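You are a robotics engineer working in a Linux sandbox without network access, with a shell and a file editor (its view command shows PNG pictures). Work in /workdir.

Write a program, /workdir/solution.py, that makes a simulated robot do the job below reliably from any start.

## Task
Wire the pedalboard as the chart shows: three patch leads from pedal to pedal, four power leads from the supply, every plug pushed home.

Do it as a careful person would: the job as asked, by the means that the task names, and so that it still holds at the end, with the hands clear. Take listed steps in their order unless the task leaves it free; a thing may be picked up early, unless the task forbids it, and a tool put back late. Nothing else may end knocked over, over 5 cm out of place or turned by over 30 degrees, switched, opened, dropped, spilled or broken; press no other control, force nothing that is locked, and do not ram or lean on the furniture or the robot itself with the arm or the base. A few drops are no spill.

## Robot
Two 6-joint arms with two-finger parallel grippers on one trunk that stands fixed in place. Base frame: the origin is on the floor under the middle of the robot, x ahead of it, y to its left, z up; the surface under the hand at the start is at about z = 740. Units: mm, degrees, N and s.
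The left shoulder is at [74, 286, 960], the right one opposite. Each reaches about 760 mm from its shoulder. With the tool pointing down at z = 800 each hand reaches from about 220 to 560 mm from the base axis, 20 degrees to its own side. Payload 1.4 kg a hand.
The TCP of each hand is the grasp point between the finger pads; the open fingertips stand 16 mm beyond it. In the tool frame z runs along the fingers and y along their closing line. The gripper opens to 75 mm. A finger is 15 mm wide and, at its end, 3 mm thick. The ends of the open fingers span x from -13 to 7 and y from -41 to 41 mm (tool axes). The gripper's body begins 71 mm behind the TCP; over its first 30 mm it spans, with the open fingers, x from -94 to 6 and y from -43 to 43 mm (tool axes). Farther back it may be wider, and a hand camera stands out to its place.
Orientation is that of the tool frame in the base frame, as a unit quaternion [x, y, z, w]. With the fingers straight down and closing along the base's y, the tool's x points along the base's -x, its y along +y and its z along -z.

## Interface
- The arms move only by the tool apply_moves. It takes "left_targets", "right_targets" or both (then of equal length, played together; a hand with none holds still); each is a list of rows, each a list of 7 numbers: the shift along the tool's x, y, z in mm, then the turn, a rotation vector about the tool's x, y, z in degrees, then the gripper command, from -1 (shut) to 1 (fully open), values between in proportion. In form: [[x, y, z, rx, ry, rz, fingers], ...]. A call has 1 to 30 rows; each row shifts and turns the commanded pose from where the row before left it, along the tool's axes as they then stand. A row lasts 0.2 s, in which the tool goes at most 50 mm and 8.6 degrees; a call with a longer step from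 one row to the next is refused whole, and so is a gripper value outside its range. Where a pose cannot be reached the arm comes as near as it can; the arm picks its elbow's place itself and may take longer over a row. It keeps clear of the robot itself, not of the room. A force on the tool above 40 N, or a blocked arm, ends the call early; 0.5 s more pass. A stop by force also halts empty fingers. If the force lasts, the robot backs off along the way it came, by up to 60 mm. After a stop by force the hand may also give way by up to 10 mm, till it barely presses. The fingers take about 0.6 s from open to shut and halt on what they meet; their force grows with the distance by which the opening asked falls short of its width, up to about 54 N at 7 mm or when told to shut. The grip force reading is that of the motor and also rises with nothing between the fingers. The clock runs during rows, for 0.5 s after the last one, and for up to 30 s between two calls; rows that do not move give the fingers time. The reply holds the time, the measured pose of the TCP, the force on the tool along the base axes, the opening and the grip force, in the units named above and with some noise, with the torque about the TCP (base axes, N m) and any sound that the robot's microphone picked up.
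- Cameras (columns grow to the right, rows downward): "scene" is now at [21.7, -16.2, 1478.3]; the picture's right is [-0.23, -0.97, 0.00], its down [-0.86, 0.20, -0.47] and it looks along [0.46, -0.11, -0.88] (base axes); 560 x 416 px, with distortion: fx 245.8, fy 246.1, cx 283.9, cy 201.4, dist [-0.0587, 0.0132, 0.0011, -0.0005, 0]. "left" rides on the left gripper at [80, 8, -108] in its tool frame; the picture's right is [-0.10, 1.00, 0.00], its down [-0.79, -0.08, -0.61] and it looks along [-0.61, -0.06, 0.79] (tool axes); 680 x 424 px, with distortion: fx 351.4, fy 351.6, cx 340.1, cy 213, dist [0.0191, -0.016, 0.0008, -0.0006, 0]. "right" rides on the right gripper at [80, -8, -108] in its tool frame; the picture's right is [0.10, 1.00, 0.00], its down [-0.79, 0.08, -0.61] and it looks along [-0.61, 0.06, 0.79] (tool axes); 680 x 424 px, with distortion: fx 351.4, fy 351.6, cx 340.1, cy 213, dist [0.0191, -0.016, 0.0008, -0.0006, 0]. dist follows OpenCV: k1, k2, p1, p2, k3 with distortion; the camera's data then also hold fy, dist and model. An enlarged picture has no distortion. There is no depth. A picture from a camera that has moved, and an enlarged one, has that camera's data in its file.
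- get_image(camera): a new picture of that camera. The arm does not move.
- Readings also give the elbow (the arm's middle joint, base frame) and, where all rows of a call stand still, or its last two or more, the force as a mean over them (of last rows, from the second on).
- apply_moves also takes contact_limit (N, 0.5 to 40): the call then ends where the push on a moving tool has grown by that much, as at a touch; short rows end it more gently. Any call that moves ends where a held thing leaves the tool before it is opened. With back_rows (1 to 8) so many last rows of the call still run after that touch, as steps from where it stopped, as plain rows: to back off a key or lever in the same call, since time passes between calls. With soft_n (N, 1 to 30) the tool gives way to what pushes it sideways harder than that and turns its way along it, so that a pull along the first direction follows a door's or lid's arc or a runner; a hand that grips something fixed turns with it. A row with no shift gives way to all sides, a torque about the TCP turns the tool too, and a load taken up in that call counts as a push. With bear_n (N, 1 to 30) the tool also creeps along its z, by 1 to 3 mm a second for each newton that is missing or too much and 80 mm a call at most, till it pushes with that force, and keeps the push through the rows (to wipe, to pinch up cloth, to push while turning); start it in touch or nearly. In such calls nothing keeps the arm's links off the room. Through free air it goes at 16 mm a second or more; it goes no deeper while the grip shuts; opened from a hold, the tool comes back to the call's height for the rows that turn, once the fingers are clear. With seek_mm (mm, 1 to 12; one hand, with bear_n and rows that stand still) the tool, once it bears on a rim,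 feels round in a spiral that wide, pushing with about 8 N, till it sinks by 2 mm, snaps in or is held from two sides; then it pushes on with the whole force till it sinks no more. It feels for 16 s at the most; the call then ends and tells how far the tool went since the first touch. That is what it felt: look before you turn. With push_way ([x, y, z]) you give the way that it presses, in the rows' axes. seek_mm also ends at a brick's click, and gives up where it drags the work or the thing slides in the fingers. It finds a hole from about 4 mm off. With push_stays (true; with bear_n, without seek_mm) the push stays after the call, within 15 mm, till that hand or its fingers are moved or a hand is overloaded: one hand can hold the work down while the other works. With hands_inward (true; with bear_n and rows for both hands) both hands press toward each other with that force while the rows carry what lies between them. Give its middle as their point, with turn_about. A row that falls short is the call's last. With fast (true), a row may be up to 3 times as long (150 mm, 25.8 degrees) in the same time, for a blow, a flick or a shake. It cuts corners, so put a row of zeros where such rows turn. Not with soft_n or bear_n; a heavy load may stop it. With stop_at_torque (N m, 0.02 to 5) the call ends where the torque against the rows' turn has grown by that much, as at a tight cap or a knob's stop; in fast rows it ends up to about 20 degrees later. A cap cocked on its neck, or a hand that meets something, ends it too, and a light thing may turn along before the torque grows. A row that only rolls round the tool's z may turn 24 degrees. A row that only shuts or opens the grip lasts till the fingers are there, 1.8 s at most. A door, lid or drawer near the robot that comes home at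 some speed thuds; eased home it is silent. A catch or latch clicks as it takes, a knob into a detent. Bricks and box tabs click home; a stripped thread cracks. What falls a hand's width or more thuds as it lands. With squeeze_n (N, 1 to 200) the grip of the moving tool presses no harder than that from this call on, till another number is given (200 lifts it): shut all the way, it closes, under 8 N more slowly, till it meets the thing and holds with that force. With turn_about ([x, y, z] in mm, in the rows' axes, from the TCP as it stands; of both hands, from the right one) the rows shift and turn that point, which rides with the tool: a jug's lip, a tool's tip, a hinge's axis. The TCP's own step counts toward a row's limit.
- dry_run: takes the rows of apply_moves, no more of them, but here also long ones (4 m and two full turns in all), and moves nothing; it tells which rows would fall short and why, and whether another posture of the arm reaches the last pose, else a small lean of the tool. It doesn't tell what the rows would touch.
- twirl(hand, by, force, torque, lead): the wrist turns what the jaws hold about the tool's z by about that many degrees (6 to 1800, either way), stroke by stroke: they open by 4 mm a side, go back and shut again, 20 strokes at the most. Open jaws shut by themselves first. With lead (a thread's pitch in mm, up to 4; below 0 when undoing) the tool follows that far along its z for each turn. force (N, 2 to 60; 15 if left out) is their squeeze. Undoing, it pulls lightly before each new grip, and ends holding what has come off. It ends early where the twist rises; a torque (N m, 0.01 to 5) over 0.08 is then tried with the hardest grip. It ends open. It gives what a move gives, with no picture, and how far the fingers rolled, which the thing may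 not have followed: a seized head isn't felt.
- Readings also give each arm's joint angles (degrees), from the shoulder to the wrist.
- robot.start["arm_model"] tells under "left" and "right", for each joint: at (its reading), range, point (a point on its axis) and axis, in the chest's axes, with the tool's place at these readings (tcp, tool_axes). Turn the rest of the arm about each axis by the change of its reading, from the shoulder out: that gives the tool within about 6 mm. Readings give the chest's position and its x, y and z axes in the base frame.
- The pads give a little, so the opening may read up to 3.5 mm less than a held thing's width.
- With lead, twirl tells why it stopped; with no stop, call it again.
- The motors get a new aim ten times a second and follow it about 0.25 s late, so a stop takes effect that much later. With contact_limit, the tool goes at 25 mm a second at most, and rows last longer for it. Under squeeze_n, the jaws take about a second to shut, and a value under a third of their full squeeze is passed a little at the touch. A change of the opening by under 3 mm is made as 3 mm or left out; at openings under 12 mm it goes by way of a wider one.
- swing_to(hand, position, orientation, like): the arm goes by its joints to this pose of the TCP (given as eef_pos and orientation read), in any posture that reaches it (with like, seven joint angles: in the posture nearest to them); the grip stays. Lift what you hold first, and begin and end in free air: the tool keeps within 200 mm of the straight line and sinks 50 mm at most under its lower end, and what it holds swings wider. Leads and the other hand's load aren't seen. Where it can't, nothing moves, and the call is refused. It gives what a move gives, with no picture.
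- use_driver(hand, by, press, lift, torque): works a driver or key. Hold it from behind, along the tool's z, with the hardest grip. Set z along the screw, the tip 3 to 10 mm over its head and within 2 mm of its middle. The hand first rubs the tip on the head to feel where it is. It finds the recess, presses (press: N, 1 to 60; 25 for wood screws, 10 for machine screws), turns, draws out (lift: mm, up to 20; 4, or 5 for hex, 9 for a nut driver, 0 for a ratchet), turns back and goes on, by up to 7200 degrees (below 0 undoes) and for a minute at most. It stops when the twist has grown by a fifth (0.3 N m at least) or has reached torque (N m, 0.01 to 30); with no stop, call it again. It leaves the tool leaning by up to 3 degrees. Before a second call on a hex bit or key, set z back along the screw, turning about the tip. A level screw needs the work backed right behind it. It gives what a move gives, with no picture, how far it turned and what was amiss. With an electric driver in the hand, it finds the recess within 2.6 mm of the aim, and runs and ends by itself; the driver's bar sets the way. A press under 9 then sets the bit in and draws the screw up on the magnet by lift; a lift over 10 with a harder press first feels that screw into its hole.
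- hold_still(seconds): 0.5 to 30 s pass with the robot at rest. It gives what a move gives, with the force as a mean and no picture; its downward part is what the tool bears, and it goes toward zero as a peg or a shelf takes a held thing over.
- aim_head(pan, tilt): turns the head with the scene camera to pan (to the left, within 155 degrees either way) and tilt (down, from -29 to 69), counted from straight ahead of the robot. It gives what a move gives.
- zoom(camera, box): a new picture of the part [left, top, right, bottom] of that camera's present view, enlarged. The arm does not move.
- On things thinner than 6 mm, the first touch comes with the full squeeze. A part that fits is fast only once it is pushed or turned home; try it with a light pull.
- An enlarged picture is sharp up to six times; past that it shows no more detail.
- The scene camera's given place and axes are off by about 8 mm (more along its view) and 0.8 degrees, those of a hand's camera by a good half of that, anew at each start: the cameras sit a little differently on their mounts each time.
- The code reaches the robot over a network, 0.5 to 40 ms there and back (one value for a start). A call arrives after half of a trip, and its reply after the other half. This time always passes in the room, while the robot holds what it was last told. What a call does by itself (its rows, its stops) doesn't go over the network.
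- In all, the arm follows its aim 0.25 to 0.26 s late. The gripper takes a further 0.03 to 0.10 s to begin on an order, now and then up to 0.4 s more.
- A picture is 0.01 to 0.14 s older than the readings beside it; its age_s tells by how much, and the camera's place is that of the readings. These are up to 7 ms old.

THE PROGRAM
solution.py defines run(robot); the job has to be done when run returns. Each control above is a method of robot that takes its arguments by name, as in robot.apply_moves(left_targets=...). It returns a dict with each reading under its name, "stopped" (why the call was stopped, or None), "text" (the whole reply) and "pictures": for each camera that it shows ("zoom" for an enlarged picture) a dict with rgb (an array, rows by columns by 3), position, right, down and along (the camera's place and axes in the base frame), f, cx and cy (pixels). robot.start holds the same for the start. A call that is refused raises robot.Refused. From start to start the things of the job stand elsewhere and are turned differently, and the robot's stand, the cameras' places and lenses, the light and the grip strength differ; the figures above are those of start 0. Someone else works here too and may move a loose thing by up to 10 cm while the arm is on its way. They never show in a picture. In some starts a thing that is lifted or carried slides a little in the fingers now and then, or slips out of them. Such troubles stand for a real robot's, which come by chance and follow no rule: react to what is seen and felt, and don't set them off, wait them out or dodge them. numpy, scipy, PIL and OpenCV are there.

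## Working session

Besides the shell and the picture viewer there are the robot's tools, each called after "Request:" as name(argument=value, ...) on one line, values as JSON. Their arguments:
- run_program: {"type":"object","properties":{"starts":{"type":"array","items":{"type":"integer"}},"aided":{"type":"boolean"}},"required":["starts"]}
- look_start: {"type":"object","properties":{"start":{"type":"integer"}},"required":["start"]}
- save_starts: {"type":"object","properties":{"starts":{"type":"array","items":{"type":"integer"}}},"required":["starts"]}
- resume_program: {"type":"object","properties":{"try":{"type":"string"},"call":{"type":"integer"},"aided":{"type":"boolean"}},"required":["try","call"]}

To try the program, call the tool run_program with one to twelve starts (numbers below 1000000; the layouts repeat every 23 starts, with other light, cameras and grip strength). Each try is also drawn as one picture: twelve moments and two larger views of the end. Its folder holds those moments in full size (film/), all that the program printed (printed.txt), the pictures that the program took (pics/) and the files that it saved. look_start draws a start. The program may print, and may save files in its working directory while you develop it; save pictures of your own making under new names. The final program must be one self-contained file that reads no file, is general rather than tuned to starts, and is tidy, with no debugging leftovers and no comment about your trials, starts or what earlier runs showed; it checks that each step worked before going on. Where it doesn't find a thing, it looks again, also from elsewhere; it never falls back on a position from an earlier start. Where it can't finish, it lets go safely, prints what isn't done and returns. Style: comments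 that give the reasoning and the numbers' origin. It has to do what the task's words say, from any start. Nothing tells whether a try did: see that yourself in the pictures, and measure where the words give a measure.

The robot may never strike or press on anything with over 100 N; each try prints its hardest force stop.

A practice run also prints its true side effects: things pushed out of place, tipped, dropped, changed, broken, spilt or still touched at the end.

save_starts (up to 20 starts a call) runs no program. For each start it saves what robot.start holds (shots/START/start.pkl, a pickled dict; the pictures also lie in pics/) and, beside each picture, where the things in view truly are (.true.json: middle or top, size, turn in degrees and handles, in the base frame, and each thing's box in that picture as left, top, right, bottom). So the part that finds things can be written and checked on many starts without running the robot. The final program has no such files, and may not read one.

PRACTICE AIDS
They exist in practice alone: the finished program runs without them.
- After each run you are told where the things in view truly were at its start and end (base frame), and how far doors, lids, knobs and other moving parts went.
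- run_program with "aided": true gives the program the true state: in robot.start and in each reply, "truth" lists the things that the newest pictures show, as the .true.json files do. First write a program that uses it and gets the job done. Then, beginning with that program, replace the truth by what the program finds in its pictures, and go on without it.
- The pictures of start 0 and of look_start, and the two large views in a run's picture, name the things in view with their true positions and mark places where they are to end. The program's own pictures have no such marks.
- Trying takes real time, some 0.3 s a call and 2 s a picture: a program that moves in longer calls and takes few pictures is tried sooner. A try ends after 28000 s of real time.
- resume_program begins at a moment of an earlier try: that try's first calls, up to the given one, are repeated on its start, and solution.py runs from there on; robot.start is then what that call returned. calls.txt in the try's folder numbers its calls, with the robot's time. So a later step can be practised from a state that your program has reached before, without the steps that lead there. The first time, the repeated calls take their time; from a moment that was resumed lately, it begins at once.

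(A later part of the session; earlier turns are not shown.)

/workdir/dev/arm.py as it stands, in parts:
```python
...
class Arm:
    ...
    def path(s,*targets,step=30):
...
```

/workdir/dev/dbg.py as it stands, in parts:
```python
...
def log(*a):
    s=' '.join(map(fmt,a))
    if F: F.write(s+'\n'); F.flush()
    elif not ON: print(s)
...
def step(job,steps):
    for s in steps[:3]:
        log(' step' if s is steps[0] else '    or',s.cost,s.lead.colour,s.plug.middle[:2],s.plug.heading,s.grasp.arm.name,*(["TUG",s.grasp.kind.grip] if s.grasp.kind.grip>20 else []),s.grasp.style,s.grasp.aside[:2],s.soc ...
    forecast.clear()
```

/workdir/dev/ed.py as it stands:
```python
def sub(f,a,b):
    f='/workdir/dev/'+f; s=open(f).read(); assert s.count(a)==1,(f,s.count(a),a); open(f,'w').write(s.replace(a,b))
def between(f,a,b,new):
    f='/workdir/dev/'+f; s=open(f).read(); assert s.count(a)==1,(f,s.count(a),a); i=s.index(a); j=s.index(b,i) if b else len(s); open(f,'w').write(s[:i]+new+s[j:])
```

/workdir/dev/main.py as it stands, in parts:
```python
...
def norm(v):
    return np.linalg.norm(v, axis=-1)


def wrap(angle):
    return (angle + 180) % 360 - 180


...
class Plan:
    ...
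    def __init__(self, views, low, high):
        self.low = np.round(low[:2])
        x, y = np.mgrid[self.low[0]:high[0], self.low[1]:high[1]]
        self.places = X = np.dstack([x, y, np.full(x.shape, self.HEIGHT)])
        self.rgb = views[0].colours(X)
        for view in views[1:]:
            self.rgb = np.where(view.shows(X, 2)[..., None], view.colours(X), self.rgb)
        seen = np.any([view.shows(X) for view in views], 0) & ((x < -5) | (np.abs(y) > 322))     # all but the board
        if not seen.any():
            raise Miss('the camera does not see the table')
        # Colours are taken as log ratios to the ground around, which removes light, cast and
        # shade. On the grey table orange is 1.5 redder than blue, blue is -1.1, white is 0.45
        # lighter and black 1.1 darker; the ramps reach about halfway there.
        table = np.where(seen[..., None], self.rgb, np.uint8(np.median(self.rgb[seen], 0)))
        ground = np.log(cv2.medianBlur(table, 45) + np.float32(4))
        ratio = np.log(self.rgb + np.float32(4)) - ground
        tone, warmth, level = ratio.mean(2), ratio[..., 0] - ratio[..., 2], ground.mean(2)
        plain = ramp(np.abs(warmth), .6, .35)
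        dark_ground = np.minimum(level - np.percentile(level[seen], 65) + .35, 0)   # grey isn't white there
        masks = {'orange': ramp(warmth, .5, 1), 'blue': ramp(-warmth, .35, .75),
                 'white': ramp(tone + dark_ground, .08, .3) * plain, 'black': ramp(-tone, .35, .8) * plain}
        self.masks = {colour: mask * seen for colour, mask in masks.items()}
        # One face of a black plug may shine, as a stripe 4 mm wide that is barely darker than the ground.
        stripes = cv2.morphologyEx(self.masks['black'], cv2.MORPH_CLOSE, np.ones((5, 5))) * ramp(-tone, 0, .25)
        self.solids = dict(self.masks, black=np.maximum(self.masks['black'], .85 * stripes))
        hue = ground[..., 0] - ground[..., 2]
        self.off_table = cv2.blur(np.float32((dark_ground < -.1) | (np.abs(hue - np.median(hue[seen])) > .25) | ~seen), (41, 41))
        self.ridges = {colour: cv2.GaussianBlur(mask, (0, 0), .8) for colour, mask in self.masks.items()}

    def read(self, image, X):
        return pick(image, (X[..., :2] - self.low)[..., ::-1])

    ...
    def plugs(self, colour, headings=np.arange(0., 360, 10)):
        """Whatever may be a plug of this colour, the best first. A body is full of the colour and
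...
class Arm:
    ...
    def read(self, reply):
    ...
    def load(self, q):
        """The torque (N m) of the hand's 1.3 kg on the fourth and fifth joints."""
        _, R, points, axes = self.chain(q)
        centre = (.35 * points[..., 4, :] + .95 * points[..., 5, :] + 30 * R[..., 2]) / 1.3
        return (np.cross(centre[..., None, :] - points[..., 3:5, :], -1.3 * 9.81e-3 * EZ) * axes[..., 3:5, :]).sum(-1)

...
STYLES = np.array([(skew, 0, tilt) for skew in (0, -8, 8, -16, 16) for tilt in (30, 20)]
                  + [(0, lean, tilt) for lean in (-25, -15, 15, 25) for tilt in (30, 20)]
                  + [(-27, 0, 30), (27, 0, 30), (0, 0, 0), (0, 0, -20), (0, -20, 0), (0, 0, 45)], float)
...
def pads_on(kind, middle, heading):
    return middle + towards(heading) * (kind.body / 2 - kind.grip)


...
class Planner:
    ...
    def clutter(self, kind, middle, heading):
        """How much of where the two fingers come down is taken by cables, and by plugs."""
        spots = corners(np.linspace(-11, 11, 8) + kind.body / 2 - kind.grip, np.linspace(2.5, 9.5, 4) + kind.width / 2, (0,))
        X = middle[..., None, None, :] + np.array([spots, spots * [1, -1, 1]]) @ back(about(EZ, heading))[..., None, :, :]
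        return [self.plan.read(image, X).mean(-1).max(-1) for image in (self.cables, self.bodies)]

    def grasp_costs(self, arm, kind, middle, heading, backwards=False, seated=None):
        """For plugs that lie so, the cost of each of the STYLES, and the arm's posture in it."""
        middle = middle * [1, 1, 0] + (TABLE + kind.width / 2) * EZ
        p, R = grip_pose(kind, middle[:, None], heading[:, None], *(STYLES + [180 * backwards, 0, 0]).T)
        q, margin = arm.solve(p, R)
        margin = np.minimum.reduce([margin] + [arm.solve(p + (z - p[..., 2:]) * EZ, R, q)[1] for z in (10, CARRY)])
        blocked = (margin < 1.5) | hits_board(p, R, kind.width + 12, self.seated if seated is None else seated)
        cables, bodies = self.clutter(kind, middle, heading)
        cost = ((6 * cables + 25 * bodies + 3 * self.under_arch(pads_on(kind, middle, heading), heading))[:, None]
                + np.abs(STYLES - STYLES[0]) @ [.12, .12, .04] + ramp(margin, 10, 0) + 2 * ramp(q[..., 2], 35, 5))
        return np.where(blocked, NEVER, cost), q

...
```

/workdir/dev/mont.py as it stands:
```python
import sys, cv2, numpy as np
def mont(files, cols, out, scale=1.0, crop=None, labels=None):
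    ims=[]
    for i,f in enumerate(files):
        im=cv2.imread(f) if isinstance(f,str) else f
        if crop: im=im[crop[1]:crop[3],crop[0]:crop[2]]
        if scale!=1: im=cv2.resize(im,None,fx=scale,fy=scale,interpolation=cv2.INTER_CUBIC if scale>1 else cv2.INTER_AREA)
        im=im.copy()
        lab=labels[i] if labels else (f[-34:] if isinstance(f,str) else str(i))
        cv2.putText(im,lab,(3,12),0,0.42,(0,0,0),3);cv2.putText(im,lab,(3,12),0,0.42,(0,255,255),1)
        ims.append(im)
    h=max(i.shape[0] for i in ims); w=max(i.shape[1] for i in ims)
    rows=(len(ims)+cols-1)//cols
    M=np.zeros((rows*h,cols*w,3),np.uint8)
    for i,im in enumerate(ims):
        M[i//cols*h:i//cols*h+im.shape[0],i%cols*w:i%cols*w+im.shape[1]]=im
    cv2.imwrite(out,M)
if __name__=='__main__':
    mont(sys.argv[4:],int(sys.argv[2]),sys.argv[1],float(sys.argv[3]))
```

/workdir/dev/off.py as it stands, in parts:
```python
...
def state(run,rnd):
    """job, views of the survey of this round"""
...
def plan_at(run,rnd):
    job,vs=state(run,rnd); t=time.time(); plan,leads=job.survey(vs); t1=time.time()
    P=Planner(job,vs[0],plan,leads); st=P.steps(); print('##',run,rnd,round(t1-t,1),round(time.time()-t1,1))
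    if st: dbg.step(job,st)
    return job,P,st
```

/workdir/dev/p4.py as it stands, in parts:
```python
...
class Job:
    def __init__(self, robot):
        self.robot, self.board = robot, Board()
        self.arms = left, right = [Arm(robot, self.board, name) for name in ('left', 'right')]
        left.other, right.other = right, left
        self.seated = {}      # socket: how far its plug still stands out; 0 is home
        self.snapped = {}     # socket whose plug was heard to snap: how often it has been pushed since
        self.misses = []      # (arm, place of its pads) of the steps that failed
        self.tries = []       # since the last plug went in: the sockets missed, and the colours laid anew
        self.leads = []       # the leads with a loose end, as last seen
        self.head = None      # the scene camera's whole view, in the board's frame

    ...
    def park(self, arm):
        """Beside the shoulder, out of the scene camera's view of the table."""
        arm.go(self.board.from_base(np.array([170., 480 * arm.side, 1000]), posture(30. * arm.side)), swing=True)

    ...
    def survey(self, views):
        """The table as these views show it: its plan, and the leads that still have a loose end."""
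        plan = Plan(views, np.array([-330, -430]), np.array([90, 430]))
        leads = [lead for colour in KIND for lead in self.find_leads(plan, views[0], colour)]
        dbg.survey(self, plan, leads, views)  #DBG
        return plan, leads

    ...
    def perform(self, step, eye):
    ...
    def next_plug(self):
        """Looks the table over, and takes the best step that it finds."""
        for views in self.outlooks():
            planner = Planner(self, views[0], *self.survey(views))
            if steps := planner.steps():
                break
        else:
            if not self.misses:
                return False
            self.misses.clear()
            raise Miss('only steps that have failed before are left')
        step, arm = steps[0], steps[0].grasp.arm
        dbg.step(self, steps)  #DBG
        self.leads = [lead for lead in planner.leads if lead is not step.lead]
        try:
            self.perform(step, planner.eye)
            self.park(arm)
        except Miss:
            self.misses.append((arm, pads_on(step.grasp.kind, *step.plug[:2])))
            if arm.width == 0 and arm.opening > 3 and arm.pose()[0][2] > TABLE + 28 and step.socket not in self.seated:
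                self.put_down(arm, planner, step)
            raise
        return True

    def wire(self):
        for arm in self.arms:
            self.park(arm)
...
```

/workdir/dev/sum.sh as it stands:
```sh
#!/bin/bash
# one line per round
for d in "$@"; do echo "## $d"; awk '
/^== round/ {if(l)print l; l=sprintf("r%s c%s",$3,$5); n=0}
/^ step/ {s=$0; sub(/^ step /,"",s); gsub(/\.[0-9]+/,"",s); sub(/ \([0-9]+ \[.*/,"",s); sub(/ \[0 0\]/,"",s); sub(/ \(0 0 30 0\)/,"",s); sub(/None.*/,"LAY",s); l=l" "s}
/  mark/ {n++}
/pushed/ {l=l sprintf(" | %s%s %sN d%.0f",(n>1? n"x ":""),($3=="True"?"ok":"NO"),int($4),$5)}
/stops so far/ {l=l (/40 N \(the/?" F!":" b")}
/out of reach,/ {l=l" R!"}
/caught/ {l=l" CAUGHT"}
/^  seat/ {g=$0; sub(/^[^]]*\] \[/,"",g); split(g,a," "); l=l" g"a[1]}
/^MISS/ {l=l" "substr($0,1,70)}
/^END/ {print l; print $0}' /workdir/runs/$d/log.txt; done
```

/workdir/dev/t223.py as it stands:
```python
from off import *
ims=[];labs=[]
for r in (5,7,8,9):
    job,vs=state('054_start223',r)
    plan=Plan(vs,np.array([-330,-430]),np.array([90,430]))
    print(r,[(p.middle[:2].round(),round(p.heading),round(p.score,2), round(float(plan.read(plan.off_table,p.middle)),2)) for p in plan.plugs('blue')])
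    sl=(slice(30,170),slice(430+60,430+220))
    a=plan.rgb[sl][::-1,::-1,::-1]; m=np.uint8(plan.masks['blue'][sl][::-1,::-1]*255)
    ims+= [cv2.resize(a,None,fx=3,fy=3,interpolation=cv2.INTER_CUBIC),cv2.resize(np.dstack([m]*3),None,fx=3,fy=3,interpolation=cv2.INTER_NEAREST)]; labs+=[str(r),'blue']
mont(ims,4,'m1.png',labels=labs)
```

```bash
cd /workdir/dev; python - <<'EOF'
import glob,re
for f in sorted(glob.glob('/workdir/runs/0[345]*/log.txt')):
    for b in open(f).read().split('== round ')[1:]:
        m=re.search(r'^ step (.*TUG.*)$',b,re.M)
        if m:
            g=re.findall(r'  grip (\S+)',b); c=re.findall(r'  cable (.*)',b); d=re.findall(r'  down (\[.*?\])',b)
            print(f.split('/')[3],b.split()[0],m.group(1)[:95],'|',c,d,g,'MISS' in b)
EOF
```

```text
047_start25 5 14.07 orange [-195.9 -173.2] 180.00 right TUG 51.00 (180.00 0.00 -20.00 0.00) [0.0 0.0] None ([ | ['-3 0.97'] ['[-2.3 -1.5 -1.8]'] ['2.90'] False
047_start30 28 14.97 white [-18.9 -16.0] 14.00 right TUG 45.50 (0.00 0.00 45.00 0.00) [0.0 0.0] None ([-149.7  | ['-3 0.59'] ['[-1.5 -1.4 -0.0]'] ['0.60'] False
047_start35 17 17.59 black [45.8 274.4] 22.06 left TUG 90.50 (0.00 25.00 30.00 0.00) [0.0 0.0] None ([-113.3 2 | ['-12 0.02'] [] [] True
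047_start35 18 23.82 black [45.1 275.9] 23.33 left TUG 90.50 (0.00 25.00 30.00 0.00) [0.0 0.0] None ([-113.3 2 | ['-12 0.01'] [] [] True
047_start35 19 29.46 black [45.8 274.4] 22.06 left TUG 90.50 (0.00 25.00 30.00 0.00) [0.0 0.0] None ([-113.3 2 | ['-12 0.02'] [] [] True
047_start35 22 29.69 black [45.7 274.7] 22.09 left TUG 90.50 (0.00 25.00 30.00 0.00) [0.0 0.0] None ([-113.3 2 | ['-12 0.02'] [] [] True
047_start35 23 36.13 black [46.6 272.5] 20.72 left TUG 90.50 (0.00 25.00 30.00 0.00) [0.0 0.0] None ([-113.3 2 | ['-12 0.02'] [] [] True
047_start35 24 42.10 black [46.7 272.7] 20.72 left TUG 90.50 (0.00 25.00 30.00 0.00) [0.0 0.0] None ([-113.3 2 | ['-12 0.01'] [] [] True
047_start35 25 47.47 black [45.4 275.8] 22.72 left TUG 90.50 (0.00 25.00 30.00 0.00) [0.0 0.0] None ([-113.3 2 | ['-12 0.01'] [] [] True
047_start35 26 54.22 black [45.5 275.9] 23.28 left TUG 90.50 (0.00 25.00 30.00 0.00) [0.0 0.0] None ([-113.3 2 | ['-12 0.02'] [] [] True
047_start35 27 60.17 black [46.6 272.5] 20.72 left TUG 90.50 (0.00 25.00 30.00 0.00) [0.0 0.0] None ([-113.3 2 | ['-12 0.03'] [] [] True
047_start35 28 66.22 black [45.5 275.9] 23.28 left TUG 90.50 (0.00 25.00 30.00 0.00) [0.0 0.0] None ([-113.3 2 | ['-12 0.01'] [] [] True
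047_start35 29 72.20 black [47.0 271.8] 20.03 left TUG 90.50 (0.00 25.00 30.00 0.00) [0.0 0.0] None ([-113.3 2 | ['-12 0.02'] [] [] True
047_start35 30 78.23 black [45.5 275.8] 23.28 left TUG 90.50 (0.00 25.00 30.00 0.00) [0.0 0.0] None ([-113.3 2 | ['-12 0.01'] [] [] True
047_start35 31 84.39 black [46.2 274.3] 22.00 left TUG 90.50 (0.00 25.00 30.00 0.00) [0.0 0.0] None ([-113.3 2 | ['-12 0.02'] [] [] True
047_start35 32 90.20 black [47.0 271.9] 20.03 left TUG 90.50 (0.00 25.00 30.00 0.00) [0.0 0.0] None ([-113.3 2 | ['-12 0.01'] [] [] True
047_start35 33 96.08 black [45.5 275.9] 23.28 left TUG 90.50 (0.00 25.00 30.00 0.00) [0.0 0.0] None ([-113.3 2 | ['-12 0.02'] [] [] True
047_start35 34 102.16 black [45.5 275.9] 23.28 left TUG 90.50 (0.00 25.00 30.00 0.00) [0.0 0.0] None ([-113.3  | ['-12 0.02'] [] [] True
047_start36 11 11.10 black [-119.5 42.2] -88.00 left TUG 90.50 (0.00 0.00 30.00 0.00) [0.0 0.0] None ([-138.4  | ['1 0.87'] ['[-0.5 1.0 -0.5]'] ['0.00'] False
047_start36 14 10.97 black [-146.8 42.5] -106.67 left TUG 90.50 (0.00 0.00 30.00 0.00) [0.0 0.0] None ([-165.2 | ['-9 0.83'] ['[0.5 -0.8 -0.5]'] ['0.40'] True
047_start36 15 12.95 black [-140.0 29.6] -89.33 left TUG 90.50 (0.00 0.00 30.00 0.00) [0.0 0.0] None ([-138.4  | ['-12 0.97'] ['[-1.3 0.5 -0.2]'] ['0.00'] False
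047_start36 16 16.42 black [-130.9 12.4] -92.00 left TUG 105.50 (0.00 0.00 30.00 0.00) [0.0 10.0] None ([-133. | ['-4 0.52'] ['[1.1 -0.8 -0.4]'] ['1.10'] False
047_start36 17 18.46 black [-98.5 9.1] -70.00 left TUG 45.50 (0.00 0.00 30.00 0.00) [20.0 0.0] None ([-153.8 3 | ['-12 0.91'] ['[0.9 -0.4 0.0]'] ['3.20'] False
047_start36 25 14.08 black [-51.0 -35.7] 88.01 right TUG 45.50 (0.00 0.00 20.00 0.00) [17.3 10.0] None ([-153. | ['7 0.00'] [] [] True
047_start36 26 16.91 black [-21.2 -47.6] 52.67 right TUG 105.50 (0.00 0.00 30.00 0.00) [-20.0 0.0] None ([-133 | ['10 0.85'] ['[-1.0 -0.1 -0.7]'] ['0.70'] False
047_start39 7 16.75 blue [-222.0 106.5] 87.33 left TUG 81.00 (180.00 -25.00 30.00 0.00) [0.0 0.0] None ([-135 | ['-2 0.97'] ['[-0.6 -1.1 -1.5]'] ['0.00'] False
047_start39 8 19.42 blue [-237.3 87.3] 98.67 left TUG 81.00 (180.00 -25.00 20.00 0.00) [0.0 0.0] None ([-136. | ['-2 0.98'] ['[0.1 -0.4 -2.0]'] ['0.00'] False
047_start39 9 21.47 blue [-245.4 87.0] 104.67 right TUG 96.00 (0.00 -25.00 30.00 0.00) [0.0 0.0] None ([-126. | ['1 0.97'] ['[-0.9 0.6 -2.3]'] ['0.00'] False
047_start39 10 23.59 blue [-251.0 83.4] 107.33 right TUG 96.00 (0.00 -25.00 30.00 0.00) [0.0 0.0] None ([-126. | ['-1 0.98'] ['[-0.1 -0.4 -2.6]'] ['0.00'] False
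047_start39 11 25.53 blue [-244.1 86.2] 102.66 right TUG 96.00 (0.00 -25.00 30.00 0.00) [0.0 0.0] None ([-126. | ['-1 0.97'] ['[-0.1 -0.7 -2.5]'] ['0.00'] False
047_start39 12 27.63 blue [-255.0 81.7] 110.00 right TUG 96.00 (0.00 -25.00 30.00 0.00) [0.0 0.0] None ([-126. | ['-1 0.98'] ['[0.6 -1.6 -2.7]'] ['0.00'] False
047_start39 13 29.59 blue [-247.0 83.8] 104.00 right TUG 96.00 (0.00 -25.00 30.00 0.00) [0.0 0.0] None ([-126. | ['-1 0.96'] ['[0.6 -1.2 -2.6]'] ['0.00'] False
047_start39 15 17.80 blue [-296.0 52.5] 135.32 right TUG 126.00 (180.00 0.00 -20.00 0.00) [0.0 0.0] None ([-12 | ['0 0.98'] ['[-0.1 -0.5 -1.3]'] ['2.50'] False
047_start39 26 12.98 black [-107.0 39.7] -91.33 left TUG 90.50 (0.00 0.00 30.00 0.00) [-8.7 5.0] None ([-138.4 | ['-8 0.93'] ['[-0.4 1.0 -0.0]'] ['0.60'] False
047_start39 27 13.55 black [-116.6 23.0] -88.00 left TUG 105.50 (0.00 0.00 30.00 0.00) [0.0 0.0] None ([-133.3 | ['-9 0.93'] ['[0.1 1.0 0.3]'] ['0.60'] False
047_start43 11 11.72 white [-197.3 135.7] 168.00 left TUG 90.50 (180.00 0.00 30.00 0.00) [5.0 8.7] None ([-157 | ['-12 0.00'] [] [] True
047_start43 17 22.53 black [-30.8 -138.5] -86.59 left TUG 90.50 (8.00 0.00 20.00 0.00) [0.0 0.0] None ([-131.3 | ['2 0.89'] ['[0.4 0.5 -0.9]'] ['0.00'] False
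047_start45 15 15.32 white [-204.7 110.0] -163.32 left TUG 90.50 (180.00 0.00 30.00 0.00) [-20.0 -34.6] None ( | ['1 0.89'] ['[2.2 -1.7 -0.1]'] ['1.10'] True
049_start57 14 24.43 orange [-88.4 310.9] 83.34 right TUG 66.00 (0.00 0.00 30.00 0.00) [0.0 0.0] None ([-116.2 | ['0.00 -31.00 0.82'] ['[-0.8 0.8 -1.8]'] ['2.80'] False
049_start62 6 17.31 blue [-222.2 104.7] 88.00 left TUG 96.00 (180.00 -25.00 30.00 0.00) [0.0 0.0] None ([-157 | ['0.00 -37.00 0.95'] ['[0.8 0.3 -2.2]'] ['0.00'] False
049_start62 7 18.12 blue [-228.5 57.0] 94.00 left TUG 51.00 (180.00 -25.00 30.00 0.00) [0.0 0.0] None ([-150. | ['0.00 -39.00 0.98'] ['[1.6 -0.7 -2.6]'] ['0.00'] False
049_start62 8 21.60 blue [-234.5 104.9] 96.00 left TUG 96.00 (180.00 -25.00 30.00 0.00) [0.0 0.0] None ([-157 | ['0.00 -35.00 0.96'] ['[1.3 -0.4 -2.3]'] [] True
049_start62 9 21.59 blue [-243.6 85.4] 103.33 right TUG 96.00 (0.00 -25.00 30.00 0.00) [0.0 0.0] None ([-160. | ['0.00 -33.00 0.97'] ['[-0.2 -0.9 -1.7]'] ['2.00'] False
053_start209 2 13.06 orange [-184.1 -158.6] 140.00 right TUG 51.00 (180.00 0.00 -20.00 0.00) [0.0 0.0] None ([ | ['0.00 -39.00 0.98'] ['[0.2 -0.4 -2.2]'] ['3.10'] False
053_start217 2 12.14 orange [-195.9 -187.4] 157.99 right TUG 51.00 (180.00 0.00 0.00 0.00) [0.0 0.0] None ([-1 | ['0.00 -23.00 0.97'] ['[-1.8 -1.4 1.0]'] ['2.40'] False
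053_start217 3 14.02 orange [-136.8 -95.6] 112.67 right TUG 66.00 (0.00 0.00 30.00 0.00) [0.0 0.0] None ([-77. | ['0.00 -19.00 0.93'] ['[0.6 -1.5 1.1]'] ['2.20'] False
053_start218 16 23.11 orange [-78.4 307.6] 76.00 right TUG 51.00 (0.00 0.00 30.00 0.00) [0.0 0.0] None ([-120.1 | ['0.00 -29.00 0.99'] ['[0.3 -0.3 0.9]'] ['2.60'] False
053_start218 37 26.29 black [-96.7 198.9] -36.39 left TUG 105.50 (0.00 0.00 30.00 0.00) [0.0 0.0] None ([-148.8 | ['0.00 -31.00 0.82'] ['[-4.6 -0.4 -5.8]'] [] True
053_start218 38 27.36 black [-89.0 202.0] -32.12 left TUG 90.50 (0.00 0.00 30.00 0.00) [5.0 8.7] None ([-151.5  | ['0.00 -29.00 0.80'] ['[0.9 0.3 1.0]'] ['0.70'] False
053_start218 41 30.30 black [-213.4 303.2] 139.66 left TUG 45.50 (180.00 0.00 30.00 0.00) [0.0 0.0] None ([-170 | ['1.00 -37.00 0.86'] ['[-2.4 -0.4 0.2]'] ['1.00'] False
054_start223 7 16.97 blue [-227.2 81.4] 90.00 left TUG 81.00 (180.00 -25.00 30.00 0.00) [0.0 0.0] None ([-155. | ['0.00 -37.00 0.96'] ['[-0.6 -1.8 -1.8]'] [] True
054_start223 8 17.53 blue [-234.7 80.0] 95.34 left TUG 96.00 (180.00 -25.00 30.00 0.00) [0.0 0.0] None ([-157. | ['0.00 -39.00 0.98'] ['[-0.2 -1.6 -1.8]'] ['0.00'] False
054_start223 9 19.59 blue [-241.4 78.7] 100.00 right TUG 96.00 (0.00 -25.00 30.00 0.00) [0.0 0.0] None ([-160. | ['0.00 -35.00 0.96'] ['[-0.4 0.3 -2.4]'] ['0.00'] False
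054_start223 10 21.60 blue [-246.5 78.5] 104.00 right TUG 96.00 (0.00 -25.00 30.00 0.00) [0.0 0.0] None ([-160. | ['1.00 -35.00 0.98'] ['[-0.1 0.2 -2.4]'] ['0.00'] False
054_start223 11 23.71 blue [-249.4 78.1] 104.66 right TUG 96.00 (0.00 -25.00 30.00 0.00) [0.0 0.0] None ([-160. | ['0.00 -35.00 0.95'] ['[-0.1 -0.8 -2.4]'] ['0.00'] False
054_start223 12 25.72 blue [-248.5 78.9] 104.00 right TUG 96.00 (0.00 -25.00 30.00 0.00) [0.0 0.0] None ([-160. | ['0.00 -37.00 0.97'] ['[-0.8 -0.3 -2.3]'] ['0.00'] False
054_start223 13 27.72 blue [-249.4 79.1] 104.66 right TUG 96.00 (0.00 -25.00 30.00 0.00) [0.0 0.0] None ([-160. | ['0.00 -37.00 0.97'] ['[-0.3 0.1 -2.2]'] ['0.00'] False
054_start223 14 29.62 blue [-241.9 80.4] 100.00 right TUG 96.00 (0.00 -25.00 30.00 0.00) [0.0 0.0] None ([-160. | ['0.00 -37.00 0.95'] ['[-0.4 -0.0 -2.2]'] ['0.00'] False
054_start223 15 31.63 blue [-247.1 79.9] 104.00 right TUG 96.00 (0.00 -25.00 30.00 0.00) [0.0 0.0] None ([-160. | ['0.00 -37.00 0.95'] ['[-0.9 0.8 -2.4]'] ['0.00'] False
054_start223 16 33.52 blue [-240.1 81.2] 100.00 right TUG 96.00 (0.00 -25.00 30.00 0.00) [0.0 0.0] None ([-160. | ['0.00 -33.00 0.97'] ['[-0.2 -0.3 -2.2]'] ['0.00'] False
054_start223 17 35.52 blue [-235.9 80.9] 96.67 right TUG 96.00 (0.00 -25.00 30.00 0.00) [0.0 0.0] None ([-160.1 | ['0.00 -37.00 0.93'] ['[-1.1 -0.7 -2.2]'] ['0.00'] False
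054_start223 18 37.63 blue [-248.0 78.6] 104.67 right TUG 96.00 (0.00 -25.00 30.00 0.00) [0.0 0.0] None ([-160. | ['0.00 -37.00 0.97'] ['[-0.5 0.4 -2.4]'] ['0.00'] False
054_start223 19 39.56 blue [-245.7 80.4] 104.00 right TUG 96.00 (0.00 -25.00 30.00 0.00) [0.0 0.0] None ([-160. | ['0.00 -35.00 0.96'] ['[-0.4 0.7 -2.2]'] ['0.00'] False
054_start223 20 41.61 blue [-246.6 80.5] 104.00 right TUG 96.00 (0.00 -25.00 30.00 0.00) [0.0 0.0] None ([-160. | ['0.00 -37.00 0.96'] ['[-0.6 1.0 -2.3]'] ['0.00'] False
054_start223 21 43.53 blue [-241.2 80.9] 100.67 right TUG 96.00 (0.00 -25.00 30.00 0.00) [0.0 0.0] None ([-160. | ['0.00 -35.00 0.96'] ['[-2.2 0.9 -2.2]'] ['0.00'] False
054_start223 22 45.66 blue [-250.1 78.8] 106.00 right TUG 96.00 (0.00 -25.00 30.00 0.00) [0.0 0.0] None ([-160. | ['0.00 -35.00 0.95'] ['[-1.2 2.4 -2.5]'] ['0.00'] False
054_start223 23 47.91 blue [-316.2 21.4] 152.67 right TUG 156.00 (-8.00 0.00 30.00 0.00) [0.0 0.0] None ([-175. | ['0.00 -25.00 0.98'] ['[0.6 -0.3 1.2]'] ['3.10'] False
054_start225 11 9.38 black [-188.6 58.2] -92.67 left TUG 45.50 (0.00 0.00 30.00 0.00) [0.0 0.0] None ([-216.9 9 | ['0.00 -35.00 0.96'] ['[0.3 1.3 0.4]'] ['0.00'] False
054_start227 18 22.66 black [-39.0 -152.7] -89.66 right TUG 105.50 (180.00 0.00 30.00 0.00) [0.0 0.0] None ([-1 | ['0.00 -39.00 0.93'] ['[0.5 0.1 0.3]'] ['0.00'] False
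054_start241 12 23.12 orange [-80.5 308.4] 79.33 right TUG 51.00 (0.00 0.00 30.00 0.00) [0.0 0.0] None ([-120.1 | ['0.00 -27.00 0.99'] ['[0.0 -1.4 0.5]'] ['2.50'] False
054_start241 14 28.45 orange [-110.2 306.9] 102.00 right TUG 81.00 (0.00 0.00 30.00 0.00) [0.0 0.0] None ([-133 | ['2.00 -29.00 0.87'] ['[0.3 -0.8 1.1]'] ['2.90'] False
```

```bash
cd /workdir/dev; cp main.py main_054.py; python - <<'EOF'
from ed import *
sub('p1.py',"""        ground = np.log(cv2.medianBlur(table, 45) + np.float32(4))
        ratio = np.log(self.rgb + np.float32(4)) - ground
        tone, warmth, level = ratio.mean(2), ratio[..., 0] - ratio[..., 2], ground.mean(2)
""","""        logs, level = np.log(table + np.float32(4)), np.log(cv2.medianBlur(table, 45) + np.float32(4)).mean(2)
        # The hue has a median of its own: between table and dark plate, that of a channel may be a plug's.
        redness = logs[..., 0] - logs[..., 2]
        hue = cv2.medianBlur(np.uint8(np.clip(100 * redness + 128.5, 0, 255)), 45) / np.float32(100) - 1.28
        tone, warmth = logs.mean(2) - level, redness - hue
""")
sub('p1.py',"""        hue = ground[..., 0] - ground[..., 2]
""","")
sub('p3.py',"""        cables, bodies = self.clutter(kind, middle, heading)
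        cost = (""","""        blocked |= (kind.grip > kind.body) & (STYLES[:, 1] != 0)      # leaning fingers would shut above a bare cable
        cables, bodies = self.clutter(kind, middle, heading)
        cost = (""")
sub('p4.py',"""        try:
            self.perform(step, planner.eye)
            self.park(arm)
        except Miss:
            self.misses.append((arm, pads_on(step.grasp.kind, *step.plug[:2])))
""","""        self.misses.append((arm, pads_on(step.grasp.kind, *step.plug[:2])))
        try:
            self.perform(step, planner.eye)
            if step.socket:       # a step that only lays a plug down stays noted: if it has worked, nothing lies there now
                self.misses.pop()
            self.park(arm)
        except Miss:
""")
sub('p4.py',"# (arm, place of its pads) of the steps that failed","# (arm, place of its pads) of the steps that put no plug in")
EOF
./build.sh "dbg.STOP=70"; python t223.py; grep -n "self.misses" p3.py p4.py
```

```text
5 [(array([-227., -195.]), -90, 1.19, 0.0), (array([-216.,  146.]), 88, 1.18, 0.55), (array([-226.,   88.]), 73, 0.63, 0.54), (array([-234.,   60.]), 77, 0.63, 0.58), (array([-224., -148.]), -103, 0.6, 0.0), (array([-228.,  -14.]), 111, 0.59, 0.21)]
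7 [(array([-224.,   97.]), 92, 1.16, 0.63), (array([ -19., -114.]), -8, 0.68, 0.17), (array([-226.,   42.]), -96, 0.63, 0.44), (array([-66., -99.]), -27, 0.6, 0.0), (array([-199.,  -40.]), 151, 0.57, 0.0)]
8 [(array([-226.,   95.]), 94, 1.17, 0.62), (array([ -19., -114.]), -8, 0.68, 0.17), (array([-66., -99.]), -27, 0.6, 0.0), (array([-228.,   22.]), -92, 0.6, 0.37), (array([-178.,  -52.]), 160, 0.57, 0.0)]
9 [(array([-229.,   95.]), 94, 1.18, 0.64), (array([ -19., -114.]), -8, 0.68, 0.17), (array([-228.,   53.]), -93, 0.65, 0.55), (array([-68., -98.]), -27, 0.6, 0.0), (array([-176.,  -52.]), -22, 0.58, 0.0)]
p3.py:91:        self.arms, self.seated, self.misses, self.tries = arms, seated, _, _ = job.arms, job.seated, job.misses, job.tries
p3.py:143:        failed = [arm for arm, where in self.misses if norm(where - pads_on(kind, *plug[:2])) < 12]
p4.py:146:        self.misses = []      # (arm, place of its pads) of the steps that put no plug in
p4.py:580:            if not self.misses:
p4.py:582:            self.misses.clear()
p4.py:587:        self.misses.append((arm, pads_on(step.grasp.kind, *step.plug[:2])))
p4.py:591:                self.misses.pop()
```

View /workdir/dev/m1.png

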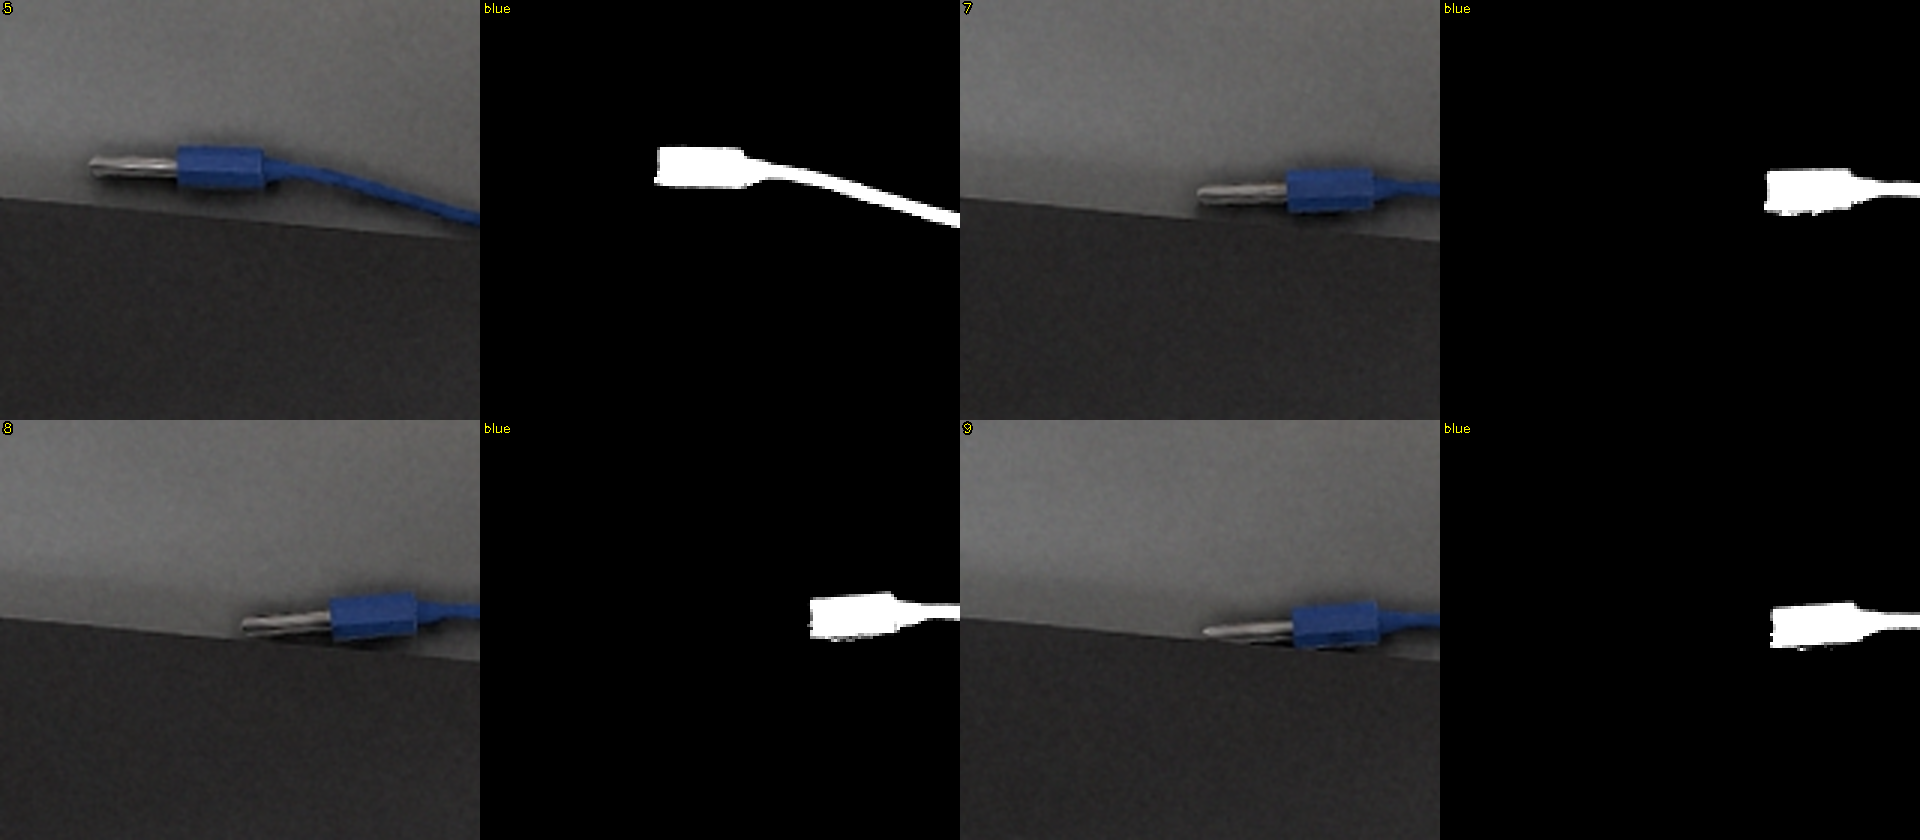

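```bash
cd /workdir/dev; cat > reg.py <<'EOF'
from off import *
import re
dbg.log=lambda *a:None
def sig(leads): return [(l.colour,l.socket,[(p.middle[:2],p.heading) for p in l.plugs]) for l in leads]
def same(a,b):
    if a[:2]!=b[:2] or len(a[2])!=len(b[2]): return False
    return all(any(norm(p[0]-q[0])<4 and abs(wrap(p[1]-q[1]))<12 for q in b[2]) for p in a[2])
def show(l): return '%s %s %s'%(l[0],l[1],[(np.round(p[0]).tolist(),round(p[1])) for p in l[2]])
n=0
for d in sorted(glob.glob('/workdir/runs/054_*'))[int(sys.argv[1])::2]:
    run=os.path.basename(d)
    for b in open(d+'/log.txt').read().split('== round ')[1:]:
        r=int(b.split()[0]); k=[x for x in re.findall(r'<d(\d+)>',b) if os.path.exists(d+'/d%s_survey.pkl'%x)]
        if not k: continue
        old=sig(pickle.load(open(d+'/d%s_survey.pkl'%k[0],'rb'))[2])
        job,vs=state(run,r); new=sig(job.survey(vs)[1]); n+=1
        a=[l for l in old if not any(same(l,m) for m in new)]; c=[l for l in new if not any(same(l,m) for m in old)]
        if a or c: print(run,r,'OLD',[show(l) for l in a],'NEW',[show(l) for l in c],flush=True)
print(n)
EOF
(timeout 560 python reg.py 0 > r0.txt 2>&1 & timeout 560 python reg.py 1 > r1.txt 2>&1; wait); cat r0.txt r1.txt | cut -c1-260
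```

```text
054_start223 5 OLD ['blue None [([-227.0, -195.0], -90)]'] NEW ['blue None [([-227.0, -195.0], -90), ([-216.0, 146.0], 88)]']
054_start223 7 OLD ['blue DELAY IN []'] NEW ['blue DELAY IN [([-224.0, 97.0], 92)]']
054_start223 8 OLD ['blue DELAY IN []'] NEW ['blue DELAY IN [([-226.0, 95.0], 94)]']
054_start223 9 OLD ['blue DELAY IN []'] NEW ['blue DELAY IN [([-229.0, 95.0], 94)]']
054_start223 10 OLD ['blue DELAY IN []'] NEW ['blue DELAY IN [([-231.0, 94.0], 96)]']
054_start223 11 OLD ['blue DELAY IN []'] NEW ['blue DELAY IN [([-232.0, 94.0], 96)]']
054_start223 12 OLD ['blue DELAY IN []'] NEW ['blue DELAY IN [([-233.0, 94.0], 96)]']
054_start223 13 OLD ['blue DELAY IN []'] NEW ['blue DELAY IN [([-234.0, 94.0], 98)]']
054_start223 14 OLD ['blue DELAY IN []'] NEW ['blue DELAY IN [([-234.0, 94.0], 97)]']
054_start223 15 OLD ['blue DELAY IN []'] NEW ['blue DELAY IN [([-232.0, 83.0], 93)]']
054_start223 16 OLD ['blue DELAY IN []'] NEW ['blue DELAY IN [([-233.0, 85.0], 93)]']
054_start223 17 OLD ['blue DELAY IN []'] NEW ['blue DELAY IN [([-233.0, 84.0], 94)]']
054_start223 18 OLD ['blue DELAY IN []'] NEW ['blue DELAY IN [([-233.0, 84.0], 93)]']
054_start223 19 OLD ['blue DELAY IN []'] NEW ['blue DELAY IN [([-233.0, 86.0], 95)]']
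054_start223 20 OLD ['blue DELAY IN []'] NEW ['blue DELAY IN [([-233.0, 84.0], 94)]']
054_start223 21 OLD ['blue DELAY IN []'] NEW ['blue DELAY IN [([-233.0, 80.0], 96)]']
054_start223 22 OLD ['blue DELAY IN []'] NEW ['blue DELAY IN [([-234.0, 80.0], 94)]']
054_start223 23 OLD ['blue DELAY IN []'] NEW ['blue DELAY IN [([-236.0, 82.0], 92)]']
117
054_start222 2 OLD ['orange None [([-181.0, -217.0], -95), ([-164.0, -34.0], 84)]'] NEW ['orange None [([-181.0, -217.0], -95), ([-165.0, -40.0], 78)]']
054_start228 5 OLD ['orange None [([-150.0, -302.0], -97), ([-135.0, -160.0], 69)]'] NEW ['orange None [([-17.0, 223.0], -11), ([-17.0, 175.0], -5)]']
054_start241 8 OLD ['black None [([-102.0, 311.0], 120)]'] NEW ['black None [([-102.0, 311.0], 120), ([-94.0, 67.0], -140)]']
054_start241 9 OLD ['black None [([-133.0, -216.0], -100), ([-69.0, 82.0], 75)]'] NEW ['black None [([-88.0, 71.0], -132), ([-107.0, 308.0], 117)]', 'black None [([-133.0, -216.0], -100), ([-68.0, 86.0], 29)]']
054_start241 10 OLD ['black None [([-134.0, -216.0], -101), ([-69.0, 81.0], 75)]'] NEW ['black None [([-134.0, -216.0], -101), ([-69.0, 86.0], 29)]', 'black None [([-109.0, 310.0], 122), ([-72.0, 71.0], -109)]']
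054_start241 11 OLD ['black None [([-133.0, -216.0], -100), ([-69.0, 81.0], 75)]'] NEW ['black None [([-133.0, -216.0], -100), ([-69.0, 86.0], 29)]']
054_start241 12 OLD ['black None [([-133.0, -216.0], -100), ([-69.0, 81.0], 75)]'] NEW ['black None [([-133.0, -216.0], -100), ([-69.0, 86.0], 30)]', 'black None [([-93.0, 69.0], -141), ([-107.0, 307.0], 120)]']
054_start241 14 OLD ['black None [([-147.0, 301.0], 142)]'] NEW ['black None [([-147.0, 301.0], 142), ([-95.0, 67.0], -142)]']
054_start241 15 OLD ['black None [([-133.0, -216.0], -100), ([-77.0, 63.0], 75)]'] NEW ['black None [([-131.0, 303.0], 119), ([-80.0, 57.0], -127)]', 'black None [([-133.0, -216.0], -100), ([-69.0, 85.0], 42)]']
054_start241 16 OLD ['black None [([-133.0, -216.0], -100), ([-72.0, 66.0], 66)]'] NEW ['black None [([-133.0, -216.0], -100), ([-69.0, 85.0], 42)]']
105
```

```bash
cd /workdir/dev; python - <<'EOF' 2>&1 | cut -c1-200
from off import *
for r in (1,5,6,7,9,20): plan_at('054_start223',r)
EOF
```

```text
 lead orange None 2 (([-172.0 307.0] 88 1.19) ([-177.0 122.0] -92 1.17))
 lead orange None 2 (([-193.0 -268.0] -94 1.17) ([-179.0 -83.0] 85 1.16))
 lead blue None 2 (([-227.0 -195.0] -92 1.18) ([-214.0 144.0] 87 1.17))
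 lead white None 3 (([-30.0 316.0] 76 1.19) ([-80.0 103.0] -102 1.15))
 lead white None 3 (([-130.0 -325.0] -92 1.16) ([-122.0 -107.0] 86 1.12))
 lead black None 2 (([-84.0 -235.0] -94 1.08) ([-55.0 69.0] 82 1.06))
 lead black None 4 (([-105.0 21.0] -84 1.08) ([-131.0 325.0] 94 0.99))
## 054_start223 1 2.3 1.9
 step 14.86 orange [-193.1 -267.9] -93.66 right (0.00 0.00 30.00 0.00) [0.0 0.0] REVERB IN (0 [-112.4 -230.6] [-180.8 -142.2] 142.00)
    or 18.00 orange [-178.7 -82.8] 84.70 right (0.00 0.00 30.00 0.00) [0.0 0.0] DELAY OUT (0 [-107.6 -139.6] [-187.8 -218.1] -142.00)
    or 18.13 orange [-172.0 307.2] 88.45 left (0.00 0.00 20.00 0.00) [0.0 0.0] DRIVE OUT (1 [-72.0 282.0] [-184.8 174.9] -142.00)
 lead blue None 2 (([-227.0 -195.0] -90 1.19) ([-216.0 146.0] 88 1.18))
 lead white None 4 (([-130.0 -325.0] -92 1.16) ([-122.0 -107.0] 86 1.12))
 lead white None 7 (([-30.0 316.0] 76 1.18) ([-80.0 103.0] -102 1.14))
 lead black None 4 (([-105.0 21.0] -84 1.08) ([-131.0 325.0] 92 0.99))
 lead black None 8 (([-55.0 69.0] 82 1.05) ([-84.0 -235.0] -94 1.07))
## 054_start223 5 1.5 0.5
 step 19.41 blue [-227.1 -195.4] -90.17 right (0.00 -15.00 20.00 0.00) [0.0 0.0] DELAY IN (6 [-72.0 -196.0] [-213.9 89.5] 102.99)
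    or 24.57 blue [-227.1 -195.4] -90.17 left (-8.00 0.00 30.00 0.00) [0.0 0.0] DELAY IN (0 [-123.7 -135.8] [-217.6 119.0] 87.03)
    or 26.09 blue [-227.1 -195.4] -90.17 left (-8.00 0.00 30.00 0.00) [0.0 0.0] PHASE OUT (2 [-72.0 106.0] [-217.6 119.0] 87.03)
 lead blue None 2 (([-216.0 140.0] 96 1.19) ([-198.0 -193.0] -97 1.18))
 lead white None 4 (([-130.0 -325.0] -92 1.16) ([-122.0 -107.0] 86 1.12))
 lead white None 7 (([-30.0 316.0] 76 1.19) ([-80.0 103.0] -102 1.14))
 lead black None 3 (([-105.0 21.0] -84 1.09) ([-131.0 325.0] 92 0.99))
 lead black None 9 (([-55.0 69.0] 83 1.05) ([-84.0 -235.0] -95 1.07))
## 054_start223 6 1.4 0.5
 step 17.64 blue [-198.4 -192.5] -97.46 right (8.00 0.00 20.00 0.00) [0.0 0.0] DELAY IN (6 [-72.0 -196.0] [-209.8 91.5] 103.90)
    or 21.92 blue [-198.4 -192.5] -97.46 left (0.00 0.00 30.00 0.00) [0.0 0.0] DELAY IN (1 [-72.0 -176.0] [-212.2 110.3] 102.56)
    or 24.08 blue [-198.4 -192.5] -97.46 left (0.00 0.00 30.00 0.00) [0.0 0.0] PHASE OUT (2 [-72.0 106.0] [-214.7 122.3] 93.70)
 lead blue DELAY IN 4 (([-224.0 97.0] 92 1.16))
 lead white None 4 (([-122.0 -107.0] 86 1.16) ([-130.0 -325.0] -92 1.16))
 lead white None 7 (([-30.0 316.0] 76 1.18) ([-80.0 103.0] -102 1.15))
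 lead black None 4 (([-105.0 21.0] -84 1.09) ([-131.0 325.0] 94 0.98))
 lead black None 12 (([-55.0 69.0] 82 1.06) ([-84.0 -235.0] -95 1.08))
## 054_start223 7 1.4 1.3
 step 18.47 blue [-294.2 76.7] 126.69 right TUG 141.00 (180.00 0.00 -20.00 0.00) [0.0 0.0] None ([-97.8 10.5 -23.8] -80.00)
    or 19.28 blue [-323.9 45.8] 145.34 right TUG 156.00 (180.00 0.00 -20.00 0.00) [0.0 0.0] None ([-142.5 -22.9 -23.8] -85.00)
 lead blue DELAY IN 4 (([-229.0 95.0] 94 1.18))
 lead white None 4 (([-122.0 -107.0] 86 1.16) ([-130.0 -325.0] -92 1.16))
 lead white None 7 (([-30.0 316.0] 76 1.19) ([-80.0 103.0] -102 1.15))
 lead black None 3 (([-105.0 21.0] -84 1.08) ([-131.0 325.0] 92 1.01))
 lead black None 12 (([-55.0 69.0] 82 1.04) ([-84.0 -235.0] -95 1.08))
## 054_start223 9 1.4 1.3
 step 19.80 blue [-319.4 54.7] 140.67 right TUG 156.00 (0.00 0.00 45.00 0.00) [0.0 0.0] None ([-175.4 -30.4 -24.8] 80.00)
    or 20.54 blue [-287.8 82.9] 122.66 right TUG 141.00 (180.00 0.00 -20.00 0.00) [0.0 0.0] None ([-97.8 10.5 -23.8] -80.00)
    or 20.85 blue [-334.8 31.9] 151.33 right TUG 171.00 (-8.00 0.00 30.00 0.00) [0.0 0.0] None ([-178.5 -42.5 -23.8] 72.00)
 lead blue DELAY IN 11 (([-233.0 84.0] 94 0.77))
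 lead white None 3 (([-130.0 -325.0] -92 1.16) ([-122.0 -107.0] 86 1.15))
 lead white None 7 (([-30.0 316.0] 76 1.18) ([-80.0 103.0] -102 1.14))
 lead black None 3 (([-105.0 21.0] -84 1.09) ([-131.0 325.0] 93 1.01))
 lead black None 12 (([-55.0 69.0] 81 1.05) ([-84.0 -235.0] -95 1.08))
## 054_start223 20 1.3 1.3
 step 42.06 blue [-282.8 70.0] 124.00 right TUG 126.00 (180.00 0.00 -20.00 0.00) [0.0 0.0] None ([-100.4 25.3 -23.8] -80.00)
    or 42.25 blue [-321.5 26.4] 152.00 right TUG 156.00 (-8.00 0.00 30.00 0.00) [0.0 0.0] None ([-175.8 -27.7 -23.8] 72.00)
    or 42.85 blue [-314.5 38.1] 146.01 right TUG 141.00 (180.00 0.00 -20.00 0.00) [0.0 0.0] None ([-97.8 10.5 -23.8] -80.00)
```

```bash
cd /workdir/dev; ./sum.sh 054_start228 | cut -c1-150| head -12; cat > t228.py <<'EOF'
from off import *
import main_054 as M
ims=[];labs=[]
for run,r,c in (('054_start228',5,'orange'),('054_start241',9,'black')):
    job,vs=state(run,r)
    print(job.seated)
    for tag,P in (('old',M.Plan),('new',Plan)):
        plan=P(vs,np.array([-330,-430]),np.array([90,430]))
        print(run,tag,[(p.middle[:2].round().tolist(),round(p.heading),round(p.score,2)) for p in plan.plugs(c)][:12])
        if tag=='old': ims.append(plan.rgb[::-1,::-1,::-1].copy()); labs.append(run)
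        ims.append(np.dstack([np.uint8(plan.masks[c][::-1,::-1]*255)]*3)); labs.append(tag)
    job.survey(vs)
mont([ims[i] for i in (0,3,1,4,2,5)],2,'m1.png',labels=[labs[i] for i in (0,3,1,4,2,5)])
EOF
python t228.py
```

```text
## 054_start228
r1 c27 12 orange [-131 216] 90 left (0 0 20 0) DRIVE OUT | ok 13N d33 g-0.0
r2 c68 0 orange [-163 131] -131 left (0 0 20 0) PHASE IN  | ok 10N d32 g0.2
r3 c112 14 blue [-177 268] 83 left PHASE OUT | ok 10N d32 g0.1
r4 c153 8 blue [-221 -107] -101 left LAY
r5 c175 3 blue [-121 -165] -88 right (0 0 20 2) DELAY IN  | ok 13N d34 g0.3
r6 c217 12 orange [-117 -118] 80 right DELAY OUT | ok 15N d32 g0.0
r7 c259 10 orange [-179 -225] -150 right (180 0 30 0) LAY
r8 c279 4 orange [-131 -284] -117 right (16 0 20 2) REVERB IN  | ok 13N d32 g-0.6
r9 c325 g-0.6 | NO 15N d30 g-0.3
r10 c347 4 white [-53 277] 91 left PHASE 9V | ok 10N d9 g-0.1
r11 c395 0 white [-163 14] -115 left supply 2  | ok 18N d12 g-0.3
{'DRIVE OUT': 0, 'PHASE IN': 0, 'PHASE OUT': 0}
054_start228 old [([-150.0, -302.0], -97, 1.15), ([-140.0, -254.0], 72, 0.63), ([-17.0, 223.0], -11, 0.6), ([-135.0, -160.0], 69, 0.57)]
054_start228 new [([-149.0, -303.0], -96, 1.1), ([-140.0, -254.0], 72, 0.64), ([-17.0, 223.0], -11, 0.64), ([-140.0, -206.0], 103, 0.61), ([-17.0, 175.0], -5, 0.61)]
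 lead orange None 24 (([-17.0 223.0] -11 0.64) ([-17.0 175.0] -5 0.61))
 lead blue PHASE OUT 3 (([-121.0 -165.0] -88 1.13))
 lead white None 2 (([-98.0 -335.0] -94 1.17) ([-81.0 -117.0] 83 1.18))
 lead white None 8 (([-41.0 60.0] -86 1.16) ([-53.0 278.0] 92 1.17))
 lead black None 5 (([-35.0 4.0] 84 1.04) ([-49.0 -300.0] -90 0.93))
 lead black None 8 (([-77.0 -9.0] -85 0.99) ([-100.0 296.0] 95 0.96))
{'DELAY IN': 0, 'PHASE OUT': 0, 'REVERB IN': 0, 'DELAY OUT': 0, 'PHASE IN': 0}
054_start241 old [([-133.0, -216.0], -100, 1.02), ([-69.0, 82.0], 75, 0.84), ([-8.0, 147.0], 61, 0.73), ([56.0, -335.0], 8, 0.73), ([10.0, -331.0], 162, 0.7), ([-83.0, 256.0], 112, 0.64), ([-13.0, 178.0], -33, 0.59), ([-110.0, 311.0], 129, 0.67)]
054_start241 new [([-133.0, -216.0], -100, 1.02), ([-68.0, 86.0], 29, 0.87), ([-8.0, 147.0], 61, 0.73), ([-88.0, 71.0], -132, 0.74), ([68.0, -334.0], -5, 0.69), ([10.0, -330.0], 161, 0.66), ([-107.0, 308.0], 117, 0.8), ([-83.0, 256.0], 112, 0.64), ([32.0, -328.0], 167, 0.63), ([-75.0, 63.0], -109, 0.64), ([35.0, -338.0], -10, 0.57)]
 lead orange PHASE IN 2 (([-86.0 306.0] 88 1.06))
 lead white None 2 (([-132.0 -32.0] 75 1.19) ([-184.0 -244.0] -103 1.16))
 lead white None 23 (([47.0 361.0] 60 1.16) ([-55.0 168.0] -119 1.10))
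 lead black None 25 (([-88.0 71.0] -132 0.74) ([-107.0 308.0] 117 0.80))
 lead black None 26 (([-133.0 -216.0] -100 1.02) ([-68.0 86.0] 29 0.87))
```

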